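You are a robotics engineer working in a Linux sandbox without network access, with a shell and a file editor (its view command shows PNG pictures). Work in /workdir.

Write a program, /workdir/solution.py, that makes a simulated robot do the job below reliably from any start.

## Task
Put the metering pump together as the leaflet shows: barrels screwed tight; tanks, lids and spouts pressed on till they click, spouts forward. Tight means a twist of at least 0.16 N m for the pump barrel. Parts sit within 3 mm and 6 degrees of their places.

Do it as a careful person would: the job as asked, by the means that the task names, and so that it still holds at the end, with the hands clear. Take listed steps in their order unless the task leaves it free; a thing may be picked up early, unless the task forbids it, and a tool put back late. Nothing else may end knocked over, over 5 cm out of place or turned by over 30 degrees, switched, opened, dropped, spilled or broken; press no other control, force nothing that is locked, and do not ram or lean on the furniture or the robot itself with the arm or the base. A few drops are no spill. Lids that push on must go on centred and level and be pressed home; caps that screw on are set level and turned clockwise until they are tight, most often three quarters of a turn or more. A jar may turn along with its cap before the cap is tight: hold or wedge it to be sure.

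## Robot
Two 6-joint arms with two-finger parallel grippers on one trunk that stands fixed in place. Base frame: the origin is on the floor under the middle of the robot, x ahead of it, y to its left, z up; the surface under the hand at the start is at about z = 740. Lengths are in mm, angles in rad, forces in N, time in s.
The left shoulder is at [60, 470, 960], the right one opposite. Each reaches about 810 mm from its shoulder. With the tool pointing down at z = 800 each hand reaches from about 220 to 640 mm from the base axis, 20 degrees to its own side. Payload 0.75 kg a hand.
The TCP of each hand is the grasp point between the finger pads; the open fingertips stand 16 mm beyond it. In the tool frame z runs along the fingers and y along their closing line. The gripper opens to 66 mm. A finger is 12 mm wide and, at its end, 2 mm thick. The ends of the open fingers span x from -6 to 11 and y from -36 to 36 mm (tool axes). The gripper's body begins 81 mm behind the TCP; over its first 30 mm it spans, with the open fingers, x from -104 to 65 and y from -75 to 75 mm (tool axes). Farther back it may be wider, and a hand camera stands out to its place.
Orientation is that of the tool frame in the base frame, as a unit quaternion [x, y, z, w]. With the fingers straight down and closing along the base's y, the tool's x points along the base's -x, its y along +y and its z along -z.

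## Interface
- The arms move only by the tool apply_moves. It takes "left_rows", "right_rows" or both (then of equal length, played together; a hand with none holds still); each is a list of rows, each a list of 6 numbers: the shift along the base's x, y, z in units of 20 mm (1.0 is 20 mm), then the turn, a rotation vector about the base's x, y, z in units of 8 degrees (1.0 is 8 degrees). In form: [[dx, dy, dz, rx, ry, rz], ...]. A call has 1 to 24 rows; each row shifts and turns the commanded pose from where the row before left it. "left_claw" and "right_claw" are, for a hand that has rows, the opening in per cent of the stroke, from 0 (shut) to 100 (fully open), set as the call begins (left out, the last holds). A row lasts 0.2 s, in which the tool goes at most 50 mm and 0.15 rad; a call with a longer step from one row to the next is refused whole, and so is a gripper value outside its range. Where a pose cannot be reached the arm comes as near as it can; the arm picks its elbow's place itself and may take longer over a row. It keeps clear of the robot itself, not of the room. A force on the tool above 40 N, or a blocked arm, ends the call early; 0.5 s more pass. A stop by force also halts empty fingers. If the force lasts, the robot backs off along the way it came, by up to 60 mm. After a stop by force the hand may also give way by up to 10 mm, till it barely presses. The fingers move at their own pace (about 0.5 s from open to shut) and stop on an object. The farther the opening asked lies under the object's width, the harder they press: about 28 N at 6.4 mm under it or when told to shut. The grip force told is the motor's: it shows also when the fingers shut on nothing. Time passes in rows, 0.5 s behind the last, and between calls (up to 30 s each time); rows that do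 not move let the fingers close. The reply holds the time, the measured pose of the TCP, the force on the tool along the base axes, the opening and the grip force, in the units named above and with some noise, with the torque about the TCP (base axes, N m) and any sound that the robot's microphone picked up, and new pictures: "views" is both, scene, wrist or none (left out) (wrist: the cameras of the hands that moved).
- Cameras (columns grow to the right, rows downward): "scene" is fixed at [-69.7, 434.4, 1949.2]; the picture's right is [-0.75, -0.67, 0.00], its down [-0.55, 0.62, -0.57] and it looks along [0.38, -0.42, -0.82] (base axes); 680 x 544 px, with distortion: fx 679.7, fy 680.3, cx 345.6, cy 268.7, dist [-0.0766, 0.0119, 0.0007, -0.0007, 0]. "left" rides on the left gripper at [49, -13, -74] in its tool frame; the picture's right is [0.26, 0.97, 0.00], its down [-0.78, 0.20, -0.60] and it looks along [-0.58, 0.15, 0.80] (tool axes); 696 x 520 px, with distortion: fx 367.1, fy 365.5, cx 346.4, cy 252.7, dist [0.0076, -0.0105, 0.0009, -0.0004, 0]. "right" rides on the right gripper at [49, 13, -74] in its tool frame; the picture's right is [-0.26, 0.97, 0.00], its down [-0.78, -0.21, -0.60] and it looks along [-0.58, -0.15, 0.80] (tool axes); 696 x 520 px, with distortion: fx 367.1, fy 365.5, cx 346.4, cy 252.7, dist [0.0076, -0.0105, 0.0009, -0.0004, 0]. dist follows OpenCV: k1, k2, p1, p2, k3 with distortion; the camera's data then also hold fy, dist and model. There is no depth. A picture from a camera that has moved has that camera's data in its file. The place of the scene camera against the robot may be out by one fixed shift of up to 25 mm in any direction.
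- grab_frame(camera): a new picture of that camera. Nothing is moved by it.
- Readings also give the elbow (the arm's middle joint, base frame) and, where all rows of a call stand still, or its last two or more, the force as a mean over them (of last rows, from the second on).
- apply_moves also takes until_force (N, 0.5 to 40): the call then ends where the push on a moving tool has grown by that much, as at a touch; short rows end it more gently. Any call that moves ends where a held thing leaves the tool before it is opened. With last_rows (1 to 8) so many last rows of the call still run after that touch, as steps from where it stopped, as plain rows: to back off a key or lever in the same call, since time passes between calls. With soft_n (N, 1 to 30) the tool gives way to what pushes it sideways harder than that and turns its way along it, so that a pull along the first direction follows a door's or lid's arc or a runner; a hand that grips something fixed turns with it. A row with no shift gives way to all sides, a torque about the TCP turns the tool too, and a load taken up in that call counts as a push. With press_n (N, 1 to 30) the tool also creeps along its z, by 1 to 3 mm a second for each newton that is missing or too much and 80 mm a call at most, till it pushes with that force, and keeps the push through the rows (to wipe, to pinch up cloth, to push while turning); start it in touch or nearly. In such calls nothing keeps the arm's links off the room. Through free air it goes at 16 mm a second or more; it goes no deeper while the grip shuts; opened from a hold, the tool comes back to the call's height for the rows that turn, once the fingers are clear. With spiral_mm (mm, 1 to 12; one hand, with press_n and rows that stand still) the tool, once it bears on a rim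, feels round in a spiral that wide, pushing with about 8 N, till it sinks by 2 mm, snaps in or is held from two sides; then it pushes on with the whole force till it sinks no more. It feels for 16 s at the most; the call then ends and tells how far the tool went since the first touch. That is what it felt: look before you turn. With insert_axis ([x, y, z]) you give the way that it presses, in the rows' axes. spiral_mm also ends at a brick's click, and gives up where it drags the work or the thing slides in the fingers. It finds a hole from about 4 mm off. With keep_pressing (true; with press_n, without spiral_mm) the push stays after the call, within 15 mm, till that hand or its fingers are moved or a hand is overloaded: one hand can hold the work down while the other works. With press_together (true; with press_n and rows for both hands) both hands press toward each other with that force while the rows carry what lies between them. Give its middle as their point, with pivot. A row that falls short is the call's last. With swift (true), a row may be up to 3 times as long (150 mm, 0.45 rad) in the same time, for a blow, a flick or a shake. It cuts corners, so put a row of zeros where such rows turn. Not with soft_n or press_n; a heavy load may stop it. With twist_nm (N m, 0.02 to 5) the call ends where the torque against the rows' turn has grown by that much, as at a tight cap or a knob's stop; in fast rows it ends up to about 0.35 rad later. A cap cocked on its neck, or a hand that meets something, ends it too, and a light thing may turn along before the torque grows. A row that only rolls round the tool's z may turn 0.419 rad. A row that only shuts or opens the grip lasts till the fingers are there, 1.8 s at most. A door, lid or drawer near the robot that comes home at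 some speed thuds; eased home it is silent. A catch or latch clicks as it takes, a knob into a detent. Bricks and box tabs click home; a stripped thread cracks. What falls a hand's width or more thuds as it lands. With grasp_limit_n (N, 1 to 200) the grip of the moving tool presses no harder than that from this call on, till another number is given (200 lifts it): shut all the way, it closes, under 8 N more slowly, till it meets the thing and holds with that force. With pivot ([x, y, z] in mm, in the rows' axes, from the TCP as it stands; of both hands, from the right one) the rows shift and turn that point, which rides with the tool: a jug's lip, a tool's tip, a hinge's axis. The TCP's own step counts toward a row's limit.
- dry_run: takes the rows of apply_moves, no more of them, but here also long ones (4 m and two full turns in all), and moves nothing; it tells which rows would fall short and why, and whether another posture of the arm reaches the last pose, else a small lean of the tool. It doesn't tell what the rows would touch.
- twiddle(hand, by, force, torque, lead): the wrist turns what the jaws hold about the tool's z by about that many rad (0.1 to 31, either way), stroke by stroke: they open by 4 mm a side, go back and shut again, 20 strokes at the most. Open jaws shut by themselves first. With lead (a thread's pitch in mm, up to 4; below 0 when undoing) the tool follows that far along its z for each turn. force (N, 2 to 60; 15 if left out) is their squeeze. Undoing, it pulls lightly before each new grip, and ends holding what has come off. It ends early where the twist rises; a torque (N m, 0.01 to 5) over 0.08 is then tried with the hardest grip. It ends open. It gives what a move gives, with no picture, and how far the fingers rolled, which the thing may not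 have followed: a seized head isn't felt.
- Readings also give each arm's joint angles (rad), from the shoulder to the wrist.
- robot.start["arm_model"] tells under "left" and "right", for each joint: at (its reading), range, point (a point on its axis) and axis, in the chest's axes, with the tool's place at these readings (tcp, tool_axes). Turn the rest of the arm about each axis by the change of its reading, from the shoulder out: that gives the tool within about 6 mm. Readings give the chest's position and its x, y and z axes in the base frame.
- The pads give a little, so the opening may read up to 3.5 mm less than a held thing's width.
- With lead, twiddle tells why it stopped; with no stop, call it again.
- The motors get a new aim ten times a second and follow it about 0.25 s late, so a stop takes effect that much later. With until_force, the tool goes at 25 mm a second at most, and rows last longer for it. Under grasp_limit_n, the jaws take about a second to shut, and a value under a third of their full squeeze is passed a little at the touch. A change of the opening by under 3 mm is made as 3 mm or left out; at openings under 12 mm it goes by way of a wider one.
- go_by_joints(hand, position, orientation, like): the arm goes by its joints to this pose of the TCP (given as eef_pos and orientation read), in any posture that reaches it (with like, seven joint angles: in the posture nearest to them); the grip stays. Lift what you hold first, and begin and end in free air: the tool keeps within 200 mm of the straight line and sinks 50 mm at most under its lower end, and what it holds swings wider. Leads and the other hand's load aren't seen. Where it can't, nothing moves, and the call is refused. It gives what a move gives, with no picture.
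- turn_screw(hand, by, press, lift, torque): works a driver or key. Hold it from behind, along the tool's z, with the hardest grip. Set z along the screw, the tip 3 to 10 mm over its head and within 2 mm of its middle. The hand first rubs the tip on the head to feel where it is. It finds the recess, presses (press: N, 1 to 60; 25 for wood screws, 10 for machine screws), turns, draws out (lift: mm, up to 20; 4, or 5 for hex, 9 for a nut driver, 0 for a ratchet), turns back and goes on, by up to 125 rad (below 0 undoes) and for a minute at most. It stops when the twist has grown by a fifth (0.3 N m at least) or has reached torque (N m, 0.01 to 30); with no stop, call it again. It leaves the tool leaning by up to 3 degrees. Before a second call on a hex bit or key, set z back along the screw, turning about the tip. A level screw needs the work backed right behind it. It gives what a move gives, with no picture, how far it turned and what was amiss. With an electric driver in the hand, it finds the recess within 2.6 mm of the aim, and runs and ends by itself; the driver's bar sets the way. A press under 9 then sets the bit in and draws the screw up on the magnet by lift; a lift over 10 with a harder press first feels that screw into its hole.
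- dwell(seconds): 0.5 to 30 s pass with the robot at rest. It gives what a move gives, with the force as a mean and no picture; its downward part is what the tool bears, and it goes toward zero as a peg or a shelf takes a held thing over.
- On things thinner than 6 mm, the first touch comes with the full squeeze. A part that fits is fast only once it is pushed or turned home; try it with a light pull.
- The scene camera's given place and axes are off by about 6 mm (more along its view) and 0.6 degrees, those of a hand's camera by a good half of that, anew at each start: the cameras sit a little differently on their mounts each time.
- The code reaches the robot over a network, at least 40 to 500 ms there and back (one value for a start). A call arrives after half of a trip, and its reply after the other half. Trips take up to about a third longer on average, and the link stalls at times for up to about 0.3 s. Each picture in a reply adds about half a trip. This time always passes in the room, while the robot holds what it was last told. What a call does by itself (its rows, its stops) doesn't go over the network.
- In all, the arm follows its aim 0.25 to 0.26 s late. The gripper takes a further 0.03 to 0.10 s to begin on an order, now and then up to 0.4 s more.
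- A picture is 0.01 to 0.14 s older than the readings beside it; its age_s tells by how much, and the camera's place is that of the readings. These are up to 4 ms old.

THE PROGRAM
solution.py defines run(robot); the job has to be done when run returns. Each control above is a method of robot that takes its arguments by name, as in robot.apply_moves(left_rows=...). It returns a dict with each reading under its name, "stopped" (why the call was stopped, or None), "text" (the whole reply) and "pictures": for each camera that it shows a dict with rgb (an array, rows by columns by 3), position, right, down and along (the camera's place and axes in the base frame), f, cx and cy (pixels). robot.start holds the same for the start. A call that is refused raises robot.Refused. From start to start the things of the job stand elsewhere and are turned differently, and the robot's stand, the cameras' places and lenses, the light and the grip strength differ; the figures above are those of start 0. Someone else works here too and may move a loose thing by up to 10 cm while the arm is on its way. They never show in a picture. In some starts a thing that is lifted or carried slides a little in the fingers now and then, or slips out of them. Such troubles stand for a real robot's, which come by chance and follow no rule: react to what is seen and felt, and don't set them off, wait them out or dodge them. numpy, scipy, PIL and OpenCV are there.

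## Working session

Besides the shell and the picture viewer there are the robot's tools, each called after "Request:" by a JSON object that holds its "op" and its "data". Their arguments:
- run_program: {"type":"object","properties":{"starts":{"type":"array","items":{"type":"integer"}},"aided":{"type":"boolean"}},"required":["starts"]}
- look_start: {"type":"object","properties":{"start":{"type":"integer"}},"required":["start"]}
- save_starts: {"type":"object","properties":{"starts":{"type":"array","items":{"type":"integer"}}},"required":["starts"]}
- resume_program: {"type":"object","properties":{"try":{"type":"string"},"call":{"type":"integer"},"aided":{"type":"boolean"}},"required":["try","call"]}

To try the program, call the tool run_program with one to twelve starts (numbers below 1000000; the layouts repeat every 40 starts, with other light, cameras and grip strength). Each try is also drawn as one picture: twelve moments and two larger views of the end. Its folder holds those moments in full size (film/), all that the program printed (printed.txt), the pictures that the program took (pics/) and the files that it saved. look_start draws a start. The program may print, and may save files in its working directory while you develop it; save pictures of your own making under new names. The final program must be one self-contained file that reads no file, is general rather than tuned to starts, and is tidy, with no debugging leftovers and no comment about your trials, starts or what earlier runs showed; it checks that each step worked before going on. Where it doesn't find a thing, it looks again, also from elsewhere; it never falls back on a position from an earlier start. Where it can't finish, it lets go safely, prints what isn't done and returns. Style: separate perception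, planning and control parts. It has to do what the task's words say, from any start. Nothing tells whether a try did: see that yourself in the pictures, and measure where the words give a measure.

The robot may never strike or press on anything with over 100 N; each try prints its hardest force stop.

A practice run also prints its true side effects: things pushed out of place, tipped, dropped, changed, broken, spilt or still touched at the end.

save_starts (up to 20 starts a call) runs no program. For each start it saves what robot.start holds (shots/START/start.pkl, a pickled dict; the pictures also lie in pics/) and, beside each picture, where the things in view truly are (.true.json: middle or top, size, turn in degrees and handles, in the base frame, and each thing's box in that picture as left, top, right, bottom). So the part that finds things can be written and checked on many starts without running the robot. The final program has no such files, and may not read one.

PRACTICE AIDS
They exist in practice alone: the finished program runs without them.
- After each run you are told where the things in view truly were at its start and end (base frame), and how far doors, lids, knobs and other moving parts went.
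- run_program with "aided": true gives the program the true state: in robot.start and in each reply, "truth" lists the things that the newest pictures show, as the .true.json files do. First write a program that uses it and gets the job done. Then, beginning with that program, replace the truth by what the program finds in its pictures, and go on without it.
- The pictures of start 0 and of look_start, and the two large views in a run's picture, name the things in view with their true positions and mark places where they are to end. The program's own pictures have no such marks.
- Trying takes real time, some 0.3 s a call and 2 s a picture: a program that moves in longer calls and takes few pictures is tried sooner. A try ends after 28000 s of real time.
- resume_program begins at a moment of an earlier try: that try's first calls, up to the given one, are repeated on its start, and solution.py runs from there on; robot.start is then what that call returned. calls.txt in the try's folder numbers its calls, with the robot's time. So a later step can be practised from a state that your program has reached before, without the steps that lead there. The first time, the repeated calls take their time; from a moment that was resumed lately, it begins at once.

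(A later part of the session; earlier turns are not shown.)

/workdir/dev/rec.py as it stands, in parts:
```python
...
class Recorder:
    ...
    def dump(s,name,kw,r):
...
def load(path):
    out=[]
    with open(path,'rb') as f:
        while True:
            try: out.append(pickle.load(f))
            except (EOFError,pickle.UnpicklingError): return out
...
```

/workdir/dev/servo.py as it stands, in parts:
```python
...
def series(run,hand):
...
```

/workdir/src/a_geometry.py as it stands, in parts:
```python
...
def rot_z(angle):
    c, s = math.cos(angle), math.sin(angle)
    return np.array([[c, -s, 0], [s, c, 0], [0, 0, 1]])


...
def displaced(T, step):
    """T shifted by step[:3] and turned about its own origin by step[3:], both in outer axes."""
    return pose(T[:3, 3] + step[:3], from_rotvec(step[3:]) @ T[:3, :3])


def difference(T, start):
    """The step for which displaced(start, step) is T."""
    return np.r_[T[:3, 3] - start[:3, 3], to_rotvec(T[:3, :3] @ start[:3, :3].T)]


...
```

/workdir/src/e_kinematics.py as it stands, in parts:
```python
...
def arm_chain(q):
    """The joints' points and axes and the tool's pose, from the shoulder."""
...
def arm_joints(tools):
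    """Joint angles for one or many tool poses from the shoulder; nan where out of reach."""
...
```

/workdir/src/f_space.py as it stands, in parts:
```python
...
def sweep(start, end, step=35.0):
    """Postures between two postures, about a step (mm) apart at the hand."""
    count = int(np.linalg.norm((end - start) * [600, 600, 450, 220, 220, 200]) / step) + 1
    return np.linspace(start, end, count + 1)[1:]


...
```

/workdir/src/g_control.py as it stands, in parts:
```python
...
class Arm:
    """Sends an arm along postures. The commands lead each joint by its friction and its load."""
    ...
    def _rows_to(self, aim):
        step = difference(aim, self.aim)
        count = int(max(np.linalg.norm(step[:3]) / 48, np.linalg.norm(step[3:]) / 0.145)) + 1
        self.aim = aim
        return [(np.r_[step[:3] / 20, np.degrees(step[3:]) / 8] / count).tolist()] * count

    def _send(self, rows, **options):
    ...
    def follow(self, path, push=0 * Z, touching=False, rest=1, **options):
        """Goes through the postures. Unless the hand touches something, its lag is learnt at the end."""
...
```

```bash
cd /workdir/dev && python - <<'E'
from servo import *
f=lambda v,w=5: ' '.join(f'{x:{w}.1f}' for x in v)
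S=series('020_start20','right'); 
for a,b in ((230,246),(262,280)):
  S1=S[a:b]; s0=S1[4]
  for s in S1:
    T=arm_chain(s['path'][-1])[2]; M=arm_chain(s['q'])[2]
    print(s['n'],len(s['path']),'aim',f((s['path'][-1]-s0['path'][-1])*1e3),'| q',f((s['q']-s0['path'][-1])*1e3),'| daim',f(difference(T,arm_chain(s0['path'][-1])[2])*[1,1,1,1e3,1e3,1e3],4),'| dM',f(difference(M,T)*[1,1,1,1e3,1e3,1e3],4))
  print()
E
```

```text
413 1 aim  -2.0  -4.5  -2.2  -0.0  -0.1  -0.0 | q  -6.9  -4.0  10.4  43.5   5.8 -45.5 | daim  1.6 -0.2  3.9  4.8 -4.8 -2.0 | dM -2.7 -1.8 -4.4  1.7 13.1 12.5
414 1 aim  -2.7 -40.6  15.3  -0.1  -0.4  -0.1 | q  -7.2  -3.8  12.4  37.4   7.9 -33.8 | daim  0.3 -2.2 20.0 18.2 -18.1 -2.8 | dM -1.7 -0.8 -21.9 -14.5 33.0  8.4
415 1 aim  -3.0  -2.2  -0.7  -0.0  -0.0  -0.0 | q  -7.3  -3.7  11.7  46.2   7.6 -46.1 | daim  1.7 -1.0  1.7  2.1 -2.1 -3.0 | dM -3.3 -1.3 -3.0  4.1 14.2 13.3
416 1 aim  -4.2  -1.9  14.6   0.1   0.0  -0.0 | q  -7.7  -4.3  13.4  36.4   6.3 -33.6 | daim -0.6 -4.4 -4.7 -9.0  9.0 -4.2 | dM -0.4  1.0  2.9 12.6  4.6  8.5
417 1 aim   0.0   0.0   0.0   0.0   0.0   0.0 | q  -7.4  -0.6  11.6  45.0  13.9 -45.4 | daim  0.0  0.0  0.0  0.0  0.0  0.0 | dM -2.6 -2.8 -3.9  0.7 18.7 13.2
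418 1 aim  -5.5   5.1  -4.8   0.0   0.0  -0.0 | q  -9.8   4.2   8.7  48.7  11.5 -48.6 | daim  3.3 -1.7 -1.3 -0.2  0.2 -5.5 | dM -4.2 -1.5 -4.1  2.2 18.3 15.9
419 1 aim  -5.5   7.4  -5.0   0.0   0.0   0.0 | q -10.8   4.9   7.4  37.7  11.4 -38.5 | daim  3.2 -1.8 -2.8 -1.7  1.7 -5.5 | dM -3.0 -2.4 -3.1  0.1 15.7 12.1
420 1 aim  -0.5   9.4  -6.2  -0.0   0.1   0.0 | q  -8.2   6.2   6.8  30.8   8.5 -28.4 | daim  0.9  0.5 -3.6 -2.4  2.3 -0.4 | dM -1.1 -3.8 -2.8  0.1 15.2  3.9
421 1 aim   0.9  10.8  -6.2   0.0   0.1   0.0 | q  -8.0   7.3   6.1  34.6   8.1 -36.8 | daim  0.1  1.0 -4.5 -3.3  3.3  0.9 | dM -0.4 -3.9 -2.2  0.9 11.5  6.9
422 1 aim   1.6  11.6   8.5   0.1   0.2   0.0 | q  -7.9   9.7  10.4  41.4   5.9 -38.9 | daim -3.0 -1.6 -10.9 -14.3 14.2  1.6 | dM  1.7 -1.7  1.5 11.9  6.7  4.0
423 1 aim   1.4  15.6  -7.3   0.0   0.1   0.0 | q  -7.5  14.2   5.9  32.4  10.2 -32.0 | daim -0.2  1.1 -7.1 -6.0  5.9  1.4 | dM -1.0 -4.4 -4.2 -2.2 16.8  5.4
424 5 aim  14.5 -65.0 -62.8 -76.8  65.6  92.6 | q   5.2 -21.7 -55.4 -49.4  78.9  64.6 | daim -1.5 10.6 58.0 37.2 -33.0  5.0 | dM -0.9 -4.6 -31.7 -34.8 45.3  7.3
425 4 aim  -4.0 -68.3   7.1  -9.9  20.4  13.4 | q  -7.2 -29.3   5.7  20.2  38.6 -20.0 | daim  0.2 -2.0 38.6 31.5 -25.7 -0.4 | dM -3.7 -0.9 -25.3 -26.5 38.2 17.6
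426 4 aim  -7.0  -6.8   9.2  13.9   0.9 -12.1 | q -10.9 -10.7  13.5  53.4  16.2 -52.7 | daim  1.4 -3.5  1.1  2.9  3.7 -3.6 | dM -2.9 -0.1  0.9  5.9 11.5 16.3
427 1 aim  -7.1  -4.3  -6.7  12.0   3.9 -10.4 | q -11.7  -6.8   7.9  51.6  16.3 -52.9 | daim  3.8 -0.9  5.6 10.4 -3.5 -2.7 | dM -4.0 -2.3 -4.0 -1.8 16.3 15.6
428 1 aim  -3.1 -39.9   8.9  12.4   3.4 -10.9 | q -12.5  -7.0   9.7  55.8  17.5 -54.3 | daim  0.5 -0.6 22.3 25.0 -18.0  1.3 | dM -1.0 -3.1 -21.2 -15.8 34.5 10.8

445 1 aim   1.8 -10.2   3.3   0.1  -0.2  -0.1 | q  -2.8 -13.4   7.3  42.2  10.0 -40.8 | daim -1.0  0.7  5.2  5.0 -5.0  1.8 | dM -1.8 -0.1  1.2  9.4  9.7 12.1
446 1 aim   1.0  -7.3   3.6   0.1  -0.1  -0.1 | q  -3.3 -10.4   7.5  46.5  10.0 -44.4 | daim -0.8  0.1  3.3  2.7 -2.7  1.0 | dM -2.0  0.3  1.3 11.1 10.3 13.1
447 1 aim   0.1  -4.7   3.2   0.0  -0.1  -0.1 | q  -4.4  -8.6  11.1  49.8   7.2 -48.3 | daim -0.4 -0.3  1.8  1.1 -1.1  0.1 | dM -2.3 -0.2  0.6 11.1 10.1 12.9
448 1 aim  -0.0  -1.5 -11.1  -0.1  -0.1  -0.0 | q  -4.4  -3.9   1.7  38.6  13.0 -38.6 | daim  2.2  2.2  5.5  9.0 -9.0  0.0 | dM -3.8 -2.0 -3.4 -0.4 17.9 13.6
449 1 aim   0.0   0.0   0.0   0.0   0.0   0.0 | q  -4.6  -3.6   3.2  36.3  12.5 -33.7 | daim  0.0  0.0  0.0  0.0  0.0  0.0 | dM -1.7 -0.4  1.2  7.5 11.5 10.5
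450 1 aim   4.2   1.8  -0.1  -0.0   0.0   0.0 | q  -4.6  -0.5   4.3  36.8  12.1 -33.0 | daim -2.1  1.7 -1.1 -1.2  1.2  4.2 | dM  0.1 -2.4 -0.0  6.6 13.7  5.4
451 1 aim   4.4   5.7 -16.0  -0.1   0.1   0.0 | q  -4.2   1.3   3.5  39.7   9.8 -35.2 | daim  0.5  4.6  2.8  7.2 -7.2  4.4 | dM -2.4 -4.8 -4.4 -0.4 21.5  4.9
452 1 aim   4.5   6.7 -15.5  -0.1   0.1   0.1 | q  -4.2   1.0   3.3  39.8   9.8 -35.3 | daim  0.3  4.4  2.0  6.2 -6.2  4.5 | dM -2.1 -4.6 -3.3  1.0 20.1  4.8
453 1 aim   4.6   6.9 -15.5  -0.1   0.1   0.1 | q  -4.1   1.4   2.2  39.7  10.2 -35.2 | daim  0.2  4.5  1.8  6.0 -6.0  4.7 | dM -2.0 -4.4 -3.0  1.4 19.8  5.0
454 1 aim   4.6   7.3 -15.5  -0.1   0.1   0.1 | q  -4.0   1.8   1.6  39.8   9.9 -35.2 | daim  0.2  4.5  1.6  5.8 -5.8  4.7 | dM -2.0 -4.3 -2.8  2.0 19.3  5.0
455 1 aim   4.7   7.5  -1.7  -0.0   0.2   0.1 | q  -3.5   2.7   2.2  45.3   7.9 -40.7 | daim -2.4  1.9 -4.2 -4.3  4.2  4.7 | dM  0.4 -1.2  2.6 13.8  8.9  6.1
456 1 aim   0.7   7.5   0.3  -0.0   0.1   0.1 | q  -4.4   3.6   4.5  52.0   7.9 -49.0 | daim -0.8 -0.2 -5.0 -5.6  5.6  0.7 | dM -1.5  0.5  2.2 14.8  8.9 12.2
457 1 aim  -0.1  10.1   0.2  -0.1   0.2   0.1 | q  -4.7   3.4  10.2  59.2   7.3 -55.9 | daim -0.5 -0.7 -6.6 -7.4  7.4 -0.1 | dM -2.9  0.3  2.0 15.6 10.8 14.3
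458 5 aim  -7.3 -113.1  34.4 -20.7  36.8  16.2 | q -11.2 -76.8  36.8  12.0  42.8 -14.8 | daim -3.7 -8.2 53.5 29.3 -31.4  5.6 | dM -1.9 -0.8 -23.3 -18.3 33.5  9.0
459 3 aim   3.5 -29.6 -23.2 -18.4  26.0  22.2 | q  -6.4 -35.5  -5.7  22.3  37.9 -17.8 | daim  0.3  4.7 25.1 19.9 -15.6  6.6 | dM -1.7 -4.8 -2.9  0.2 18.1  8.8
460 4 aim   5.1 -13.1   8.7   5.4  -0.9 -10.5 | q  -3.1 -19.3   9.9  36.2  15.6 -38.6 | daim -3.5  1.6  5.2  3.7 -6.8 10.0 | dM  0.1 -1.9  3.1  7.1 11.1  7.2
461 1 aim   0.7  -9.6  -8.8   3.5   2.1  -8.7 | q  -3.7 -12.1   7.2  50.2  12.7 -57.6 | daim  1.3  2.5  9.7 11.5 -14.5  6.4 | dM -4.4 -1.9 -4.0  0.8 16.6 16.7
462 1 aim  -0.7  -6.6  -8.9   3.4   2.2  -8.7 | q  -4.0  -8.3   4.5  39.7  12.8 -46.1 | daim  1.8  1.8  7.8  9.5 -12.5  5.0 | dM -4.0 -1.8 -3.9 -1.3 16.0 13.7
```

```bash
cd /workdir && cat > dev/exp13.py <<'E'
import sys; sys.path.insert(0,'/workdir/dev')
from rec import *
from g_control import *
def run(robot):
    robot=Recorder(robot); arms=[Arm(robot,h) for h in ('left','right')]; out=[]
    for a in arms: a.follow(sweep(a.q,a.parked))
    a=arms[1]; q=np.array([0.9,0.6,1.1,0.0,0.22,0.3]); a.follow(sweep(a.q,q))
    R=rot_z(0.9)
    def go(tag,step):
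        aim=displaced(a.aim,np.array(step,float)); a._send(a._rows_to(aim)); out.append((a.hand,tag,a.q.copy(),a.aim.copy(),a.force,a.torque,a.reply[f'{a.hand}_orientation'],a.reply[f'{a.hand}_eef_pos']))
    for tag,step,n in (('rx',[0,0,0,.001,0,0],36),('ry',[0,0,0,0,.001,0],36),('rz',[0,0,0,0,0,.001],36),('x',[.25,0,0,0,0,0],24),('z',[0,0,.25,0,0,0],24)):
        for k in range(n): go(tag,step)
    a.follow(sweep(a.q,a.parked))
    pickle.dump(out,open('out.pkl','wb'))
E
cp dev/exp13.py solution.py
```

```text
(no output)
```

Request:
{"op": "run_program", "data": {"starts": [20], "aided": true}}

```text
start 20: the program ran to its end; ended at 168 s after 163 calls; force stops 0; side effects: none; picture: runs/021_start20/film.png
truly, at the start (base frame, mm): strainer middle [600.0, -399.0, 767.0], turned -77.0 degrees; piston middle [420.0, -250.0, 795.0], turned 90.0 degrees; strainer middle [527.0, -419.0, 767.0], turned -85.0 degrees; piston middle [420.0, -310.0, 795.0], turned 90.0 degrees; yoke middle [513.0, 235.0, 770.0], turned 102.0 degrees; resin tank middle [624.0, 131.0, 797.0], turned -137.0 degrees; tank lid middle [670.0, 272.0, 759.0], turned -7.0 degrees; pump barrel middle [484.0, -194.0, 779.0], turned 0.0 degrees; spout middle [405.0, 325.0, 785.0], turned -155.0 degrees; hardener tank middle [620.0, -213.0, 797.0], turned -175.0 degrees; tank lid middle [539.0, -259.0, 759.0], turned 80.0 degrees; pump barrel middle [478.0, -413.0, 779.0], turned -115.0 degrees; spout middle [563.0, 346.0, 785.0], turned 135.0 degrees; pump base middle [485.0, -50.0, 770.0], turned -90.0 degrees; green carrying board middle [520.0, -50.0, 751.0], turned -90.0 degrees
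truly, at the end (base frame, mm): strainer middle [600.0, -399.0, 767.0], turned -77.0 degrees; strainer middle [527.0, -419.0, 767.0], turned -85.0 degrees; piston middle [420.0, -310.0, 795.0], turned 90.0 degrees; yoke middle [513.0, 235.0, 770.0], turned 102.0 degrees; resin tank middle [624.0, 131.0, 797.0], turned -137.0 degrees; tank lid middle [670.0, 272.0, 759.0], turned -7.0 degrees; pump barrel middle [484.0, -194.0, 779.0], turned 0.0 degrees; spout middle [405.0, 325.0, 785.0], turned -155.0 degrees; hardener tank middle [620.0, -213.0, 797.0], turned -175.0 degrees; tank lid middle [539.0, -259.0, 759.0], turned 80.0 degrees; pump barrel middle [478.0, -413.0, 779.0], turned -115.0 degrees; spout middle [563.0, 346.0, 785.0], turned 135.0 degrees
```

```bash
cd /workdir/dev && python - <<'E'
from rec import *
from g_control import *
O=pickle.load(open('/workdir/runs/021_start20/out.pkl','rb')); o0=O[0]
f=lambda v,w=5: ' '.join(f'{x:{w}.1f}' for x in v)
print(o0[6],o0[7],o0[2])
for tag in ('rx','ry','rz','x','z'):
    L=[o for o in O if o[1]==tag]; print(tag)
    D=np.array([difference(arm_chain(o[2])[2],arm_chain(L[0][2])[2]) for o in L])*[1,1,1,1e3,1e3,1e3]
    for j,n in enumerate('x y z rx ry rz'.split()): print(f'  {n:2}',' '.join(f'{x:.0f}' if j>2 else f'{x:.1f}' for x in D[:,j]))
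    print('  q4',' '.join(f'{(o[2][3]-L[0][2][3])*1e3:.0f}' for o in L))
    print('  a4',' '.join(f'{(arm_joints(o[3])[3]-arm_joints(L[0][3])[3])*1e3:.0f}' for o in L))
E
```

```text
[-0.238, 0.784, 0.324, 0.473] [496.3, 80.8, 1067.9] [ 0.9   0.6   1.1  -0.02  0.22  0.33]
rx
  x  0.0 -0.1 -0.0 -0.0 0.1 0.1 0.1 0.2 0.2 0.3 0.7 0.4 0.4 0.4 0.4 0.5 0.5 0.0 0.1 0.1 0.2 0.2 0.3 0.3 0.3 0.2 0.2 0.2 0.4 -0.3 -0.2 0.1 0.1 0.3 0.3 0.3
  y  0.0 0.4 0.4 0.5 0.6 0.6 0.7 0.8 0.8 0.9 1.8 1.9 1.8 1.8 1.8 1.8 1.8 2.3 2.2 2.4 2.2 2.7 2.6 2.4 2.5 2.4 2.4 2.3 2.3 3.4 3.3 3.1 3.0 3.0 2.9 2.9
  z  0.0 -0.1 0.0 0.1 0.1 0.1 0.1 0.1 0.1 0.1 2.0 1.7 1.5 1.3 1.0 0.9 0.7 0.7 0.4 0.1 -0.1 0.6 0.2 -0.1 -0.4 -0.5 -0.8 -1.0 -1.4 -0.0 -0.3 -0.6 -0.9 -1.5 -1.8 -2.0
  rx 0 1 1 1 2 2 2 3 3 3 17 18 17 17 16 16 16 23 23 23 22 26 26 26 25 25 24 25 24 37 37 36 36 35 36 36
  ry 0 0 -0 -1 -1 -0 -0 -1 -1 -1 -9 -7 -6 -5 -5 -5 -5 -2 -0 -0 -0 -5 -4 -3 -3 -3 -3 -2 -2 -1 -1 -1 -0 -0 1 1
  rz 0 1 1 2 1 1 1 1 1 1 1 2 2 2 2 2 2 4 3 3 3 5 4 4 4 4 4 4 4 7 7 6 6 6 6 6
  q4 0 7 7 7 7 7 7 7 7 7 9 17 17 17 17 17 17 38 39 39 38 45 45 45 45 45 45 45 45 80 80 80 80 80 82 82
  a4 0 1 2 4 5 6 7 9 10 11 13 14 15 17 18 20 21 22 24 25 27 28 30 31 33 35 36 38 40 41 43 45 46 48 50 52
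ry
  x  0.0 0.0 0.1 0.3 0.3 -0.7 -0.6 -0.5 -0.5 -0.4 -0.3 -0.2 -0.1 -0.1 -0.8 -0.7 -0.6 -0.6 -0.4 -0.3 -0.3 0.4 0.5 0.5 0.5 0.5 0.6 0.5 0.5 0.6 0.1 0.1 0.1 0.2 0.3 0.3
  y  0.0 -0.1 -0.1 -0.5 -0.5 0.1 0.0 -0.0 -0.2 -0.3 -0.3 -0.4 -0.5 -0.5 -0.0 -0.1 -0.2 -0.2 -0.2 -0.3 -0.3 -1.6 -1.6 -1.6 -1.5 -1.5 -1.5 -1.6 -1.6 -1.5 -1.3 -1.3 -1.3 -1.2 -1.2 -1.3
  z  0.0 -0.2 -0.4 -0.5 -0.7 -1.1 -1.3 -1.4 -1.5 -1.6 -1.6 -1.7 -1.8 -1.9 -2.1 -2.9 -2.9 -2.9 -2.8 -2.7 -2.7 -3.3 -3.1 -3.0 -2.9 -2.8 -2.8 -2.8 -2.8 -2.8 -3.3 -3.2 -3.1 -3.0 -2.9 -2.8
  rx 0 -1 -0 -1 -2 1 2 2 2 2 2 2 2 1 4 3 3 3 3 3 2 -3 -4 -5 -4 -4 -4 -4 -4 -4 -2 -1 -1 -1 -0 -1
  ry 0 0 1 1 0 6 7 7 7 8 8 8 8 8 13 16 15 16 16 16 15 28 28 27 27 27 27 27 28 28 35 36 35 35 35 35
  rz 0 -0 -0 -1 -1 3 2 2 2 2 2 2 1 2 5 4 4 4 4 4 4 -5 -5 -5 -5 -5 -5 -5 -5 -5 -5 -5 -5 -5 -5 -5
  q4 0 -0 0 1 0 28 30 30 30 30 30 30 30 32 57 60 60 59 59 59 60 16 14 14 14 14 14 14 15 15 27 28 28 28 28 28
  a4 0 2 3 5 6 8 9 11 12 14 15 17 18 20 21 23 24 25 27 28 29 31 32 33 35 36 37 38 40 41 42 43 44 46 47 48
rz
  x  0.0 -0.0 0.0 -1.3 -1.2 -1.1 -1.0 -0.9 -0.8 -0.9 -0.9 -0.8 -1.1 -1.1 -0.9 -0.8 -0.8 -0.7 -0.8 -0.7 -0.6 -0.6 -0.5 -0.9 -0.9 -0.8 -0.7 -0.5 -0.7 -0.6 -0.5 -0.5 -0.4 -0.5 -0.0 0.1
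  y  0.0 -0.0 0.0 1.3 1.3 1.2 1.2 1.1 1.0 1.1 1.1 1.1 1.1 1.0 0.9 0.8 0.9 0.9 0.9 0.9 0.9 0.9 0.9 1.0 1.1 1.0 0.9 1.0 1.0 0.9 0.8 0.8 0.6 1.0 0.6 0.5
  z  0.0 0.1 0.1 0.3 0.3 0.4 0.4 0.5 0.5 0.4 0.4 0.4 -0.0 -0.0 -0.0 0.1 0.2 0.3 0.2 0.3 0.4 0.5 0.6 0.4 0.6 0.7 0.8 0.9 0.9 0.7 0.5 0.3 0.1 0.9 0.6 0.5
  rx 0 0 0 -1 -1 -1 -0 -0 -0 -0 -1 -1 2 2 0 1 1 1 -1 0 0 0 0 -2 -2 -2 -2 -2 -1 -1 -2 -2 -2 3 0 0
  ry 0 -0 -0 -3 -2 -2 -2 -2 -2 -2 -2 -2 4 6 4 4 4 4 4 5 4 5 4 4 4 3 3 3 4 4 4 4 5 3 1 1
  rz 0 0 0 12 11 11 11 11 11 11 11 11 22 21 22 21 22 21 23 22 22 22 22 33 33 33 33 33 34 34 33 33 33 43 41 41
  q4 0 0 0 50 51 51 51 51 51 51 51 51 128 129 126 126 126 126 128 129 129 129 129 182 182 182 182 182 187 187 187 187 188 249 239 239
  a4 0 6 13 19 25 32 38 44 50 57 63 69 75 81 88 94 100 106 112 118 124 130 136 142 148 154 160 166 172 178 183 189 195 201 207 212
x
  x  0.0 0.0 0.2 0.2 0.3 0.3 0.3 0.5 0.6 0.6 0.7 0.9 1.0 1.1 1.2 1.4 1.5 1.5 1.7 1.8 2.7 2.8 3.0 3.1
  y  0.0 0.0 -0.0 -0.0 -0.1 -0.1 -0.1 -0.1 -0.1 -0.1 -0.1 -0.2 -0.2 -0.1 -0.1 -0.1 -0.1 0.1 0.1 0.1 -0.5 -0.5 -0.5 -0.5
  z  0.0 -0.1 -0.2 -0.1 -0.1 -0.0 -0.0 0.2 0.2 0.3 0.4 0.5 0.7 0.8 1.5 1.7 1.9 2.0 2.1 2.9 3.2 3.2 3.2 3.4
  rx 0 -0 -0 -0 -0 -0 0 0 1 1 2 2 2 3 3 3 4 4 4 5 5 5 3 4
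  ry 0 0 0 -0 -0 -0 -0 -0 -0 -0 0 0 0 -0 -0 -1 -1 -1 -1 -1 -3 -3 -3 -4
  rz 0 -0 -1 -1 -1 -1 -1 -1 -1 -1 -2 -1 -1 -2 -1 -1 -2 -1 -2 -1 -1 -1 -0 -0
  q4 0 -0 -2 -2 -2 -2 -2 -2 -2 -2 -2 2 2 2 2 2 2 2 2 2 10 10 9 9
  a4 0 1 2 3 4 4 5 6 7 8 9 10 10 11 12 13 14 15 15 16 17 18 18 19
z
  x  0.0 0.1 0.3 0.4 0.4 0.5 0.6 0.7 0.7 0.7 0.8 0.8 0.9 0.9 0.9 1.0 1.0 1.2 1.5 1.5 1.6 1.4 1.5 1.5
  y  0.0 -0.0 -0.1 -0.0 -0.0 -0.0 -0.1 -0.1 -0.0 -0.1 -0.0 -0.1 -0.1 -0.1 -0.1 -0.1 -0.1 -0.2 -0.5 -0.5 -0.5 -0.5 -0.4 -0.4
  z  0.0 -0.1 -0.0 0.1 0.2 0.2 0.1 0.1 0.0 -0.2 -0.2 -0.2 -0.2 -0.1 -0.4 -0.3 -0.2 -0.2 -0.2 -0.1 -0.0 -0.3 -0.2 -0.0
  rx 0 -0 1 0 0 0 0 0 -0 -1 -1 -1 -1 -1 -3 -3 -2 -2 -2 -2 -2 -4 -4 -3
  ry 0 0 -0 -0 -0 -1 -1 -1 -0 0 0 1 1 0 1 1 1 1 3 3 3 4 4 4
  rz 0 -0 -1 -0 -0 -1 -1 -1 -1 -1 -1 -1 -1 -1 -1 -1 -1 -1 -3 -3 -3 -2 -2 -3
  q4 0 -0 0 -0 -0 -2 -2 -2 -2 -4 -4 -4 -4 -4 -6 -6 -6 -6 -13 -14 -14 -16 -16 -16
  a4 0 -1 -2 -3 -4 -5 -6 -7 -8 -9 -10 -11 -12 -13 -14 -15 -16 -17 -18 -19 -20 -21 -22 -23
```

```bash
cd /workdir; wc -l src/*.py; cat src/g_control.py
```

```text
   105 src/a_geometry.py
   104 src/b2_kit.py
   107 src/b_shapes.py
    75 src/c2_world.py
   265 src/c_vision.py
    66 src/d2_tracking.py
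   196 src/d_finding.py
   101 src/e_kinematics.py
   262 src/f2_plan.py
   163 src/f_space.py
   153 src/g_control.py
   136 src/h_hands.py
   145 src/i_lookout.py
   245 src/j_fitter.py
   103 src/k_job.py
  2226 total
from f2_plan import *
# =============================================================================================
# Control: moving an arm with soft joints
# =============================================================================================


class Trouble(Exception):
    """A step that did not work."""


def camera_pose(picture):
    axes = np.array([picture["right"], picture["down"], picture["along"]]).T
    return pose(picture["position"], Rotation.from_matrix(axes).as_matrix())


class Arm:
    """Sends an arm along postures. The commands lead each joint by its friction and its load."""

    STIFFNESS = np.array([90, 300, 700, 100, 300, 50]) * 1000.0       # N mm per rad
    FRICTION = np.array([2, 7.5, 5, 2, 3, 2]) / 1000                  # rad of lag without a load
    GEAR_LOSS = np.array([0, 0.48, 0.6, 0, 0, 0])                     # more lag, as a share of the sag
    RUN_UP = np.array([4, 12, 7, 5, 5, 5]) / 1000                     # rad

    def __init__(self, robot, hand):
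        self.robot, self.hand, start = robot, hand, robot.start
        self.origin = np.round(np.add(start["chest position"], start["arm_model"][hand]["point"][1]))
        self._read(start)
        mount = inverse(shifted(arm_chain(self.q)[2], self.origin)) @ camera_pose(start["pictures"][hand])
        self.lighting = Lighting()
        shift = finger_shift(View(start["pictures"][hand], mount, self.lighting), pose(), self.opening)
        self.kinematics = Kinematics(pose(self.origin), shifted(mount, -shift))
        self.heard, self.view = "", None
        outward = rot_z(math.copysign(0.3, self.origin[1]))
        self.parked = arm_joints(pose(outward @ [330, 0, 130], outward @ DOWN))
        self._let_be()

    @property
    def tool(self):
        return self.kinematics.tool(self.q)

    def _read(self, reply):
        """Takes in the readings; the pose reading adds a digit to the joint readings."""
        self.reply, hand = reply, self.hand
        coarse = np.array(reply[f"{hand}_joint angles"])[[0, 1, 3, 4, 5, 6]] * JOINT_SIGNS[hand]
        read = pose(reply[f"{hand}_eef_pos"] - self.origin, Rotation.from_quat(reply[f"{hand}_orientation"]).as_matrix())
        weight, slopes = spread(0.06, 0.04), jacobian(coarse)
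        self.q = coarse + np.linalg.solve(slopes.T @ weight @ slopes + np.eye(6) / 0.0005 ** 2,
                                          slopes.T @ weight @ difference(read, arm_chain(coarse)[2]))
        self.opening, self.squeeze = reply[f"{hand}_gripper_width"], reply[f"{hand}_finger_force"]
        self.force = np.array(reply.get(f"{hand}_mean force", reply[f"{hand}_wrist_force"]))
        self.torque = np.array(reply[f"{hand}_wrist_torque"])

    def _let_be(self):
        """The robot's command now is the one that holds the arm where it stands."""
        self.wanted, self.way = self.q, np.zeros(6)
        self.aim = self._aim_at(self.q, 0 * Z)

    def _aim_at(self, q, push):
        sag = weight_torques(q) / self.STIFFNESS
        load = jacobian(q)[:3].T @ (self.kinematics.shoulder[:3, :3].T @ push) / self.STIFFNESS
        return arm_chain(q - sag + load + self.way * (self.FRICTION + self.GEAR_LOSS * np.abs(sag)))[2]

    def _rows_to(self, aim):
        step = difference(aim, self.aim)
        count = int(max(np.linalg.norm(step[:3]) / 48, np.linalg.norm(step[3:]) / 0.145)) + 1
        self.aim = aim
        return [(np.r_[step[:3] / 20, np.degrees(step[3:]) / 8] / count).tolist()] * count

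    def _send(self, rows, **options):
        while rows:
            cut = len(rows) if len(rows) <= 24 else min(24, len(rows) - 4)
            batch, rows = rows[:cut], rows[cut:]
            extras = {key: value for key, value in options.items() if key != "views" or not rows}
            try:
                self._read(self.robot.apply_moves(**{f"{self.hand}_rows": batch}, **extras))
            except self.robot.Refused as refusal:
                self._let_be()
                raise Trouble(f"a move was refused ({refusal})") from None
            self.heard += str(self.reply.get("heard") or "")
            if self.reply["stopped"] or "out of reach" in self.reply["text"]:
                self._let_be()
                raise Trouble(f"the {self.hand} arm was stopped ({self.reply['stopped'] or 'out of reach'})")

    def follow(self, path, push=0 * Z, touching=False, rest=1, **options):
        """Goes through the postures. Unless the hand touches something, its lag is learnt at the end."""
        rows, reached = [], self.wanted if touching else self.q
        for k, q in enumerate(path):
            back = ((q - reached) * self.way <= 0) & (np.abs(q - reached) > 1e-3)
            self.way = np.where(back, np.sign(q - reached), self.way)
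            if k == 0 and back[1:3].any():
                rows += self._rows_to(self._aim_at(reached, push))
            rows += self._rows_to(self._aim_at(q, push))
            reached = np.where((q - reached) * self.way > 0, q, reached)
        self.wanted = path[-1]
        self._send(rows + [[0.0] * 6] * rest, **options)
        if not touching:
            lag = difference(self._aim_at(self.q, push), self.aim)
            self.aim = displaced(self.aim, lag * [1, 1, 1, 0.6, 0.6, 0.6])

    def press(self, tool, push, **options):
        """Holds a tool pose against something, with a force."""
        self.wanted = self.kinematics.solve(tool)
        self._send(self._rows_to(self._aim_at(self.wanted, push)) + [[0.0] * 6] * 2, **options)

    def glide(self, tool, step=8.0, **options):
        """Goes straight to a tool pose."""
        start = self.kinematics.tool(self.wanted) if options.get("touching") else self.tool
        path = line(self.kinematics, start, tool, step)
        if path is None:
            raise Trouble(f"a place is out of the {self.hand} arm's reach")
        self.follow(path, **options)

    def advance(self, shift, **options):
        """Shifts the wanted pose on, whatever the hand may touch."""
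        self.glide(shifted(self.kinematics.tool(self.wanted), shift), touching=True, rest=0, **options)

    def settle(self, tool, point, tolerance):
        """Comes down to a tool pose again and again, until a point (in tool axes) is over its place.

        Each joint makes a short run-up, so that its friction acts the same way every time and further on.
        """
        self.way = np.where(self.kinematics.solve(shifted(tool, -3 * Z)) > self.kinematics.solve(tool), 1, -1)
        offset, run_up = 0 * Z, self.way * self.RUN_UP
        for gain in (1, 0.7, 0.6, 0.6, 0.5, 0.5, 0.5, 0.5):
            wanted = self.kinematics.solve(shifted(tool, offset))
            if not in_range(wanted):
                raise Trouble(f"a place is out of the {self.hand} arm's reach")
            self.wanted, self.way = wanted, -self.way
            rows = self._rows_to(self._aim_at(wanted - run_up, 0 * Z)) + [[0.0] * 6]
            self.way = -self.way
            for share in (1, 0.6, 0.3, 0):
                rows += self._rows_to(self._aim_at(wanted - share * run_up, 0 * Z))
            self._send(rows)
            miss = move(self.tool, point) - move(tool, point)
            trace('    settle', miss, np.degrees(difference(self.tool, tool)[3:])) #dev
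            if np.linalg.norm(miss * [1, 1, 0.2]) < tolerance:
                break
            offset = offset - gain * miss

    def set_opening(self, opening):
        """Opens the fingers that far, or shuts them on something, and waits till they have done so."""
        for _ in range(3):
            before = self.opening
            self._send([[0.0] * 6] * 2, **{f"{self.hand}_claw": min(100.0, 100 * opening / FULL_OPENING)})
            if abs(self.opening - opening) < 2 or (self.squeeze > 15 and abs(self.opening - before) < 0.5):
                break

    def look(self):
        """A view from the hand's camera, with the arm at rest."""
        self._send([[0.0] * 6], views="wrist")
        self.view = View(self.reply["pictures"][self.hand], self.kinematics.camera(self.q), self.lighting)
        self.view.hide_fingers(self.tool, self.opening)
        return self.view
```

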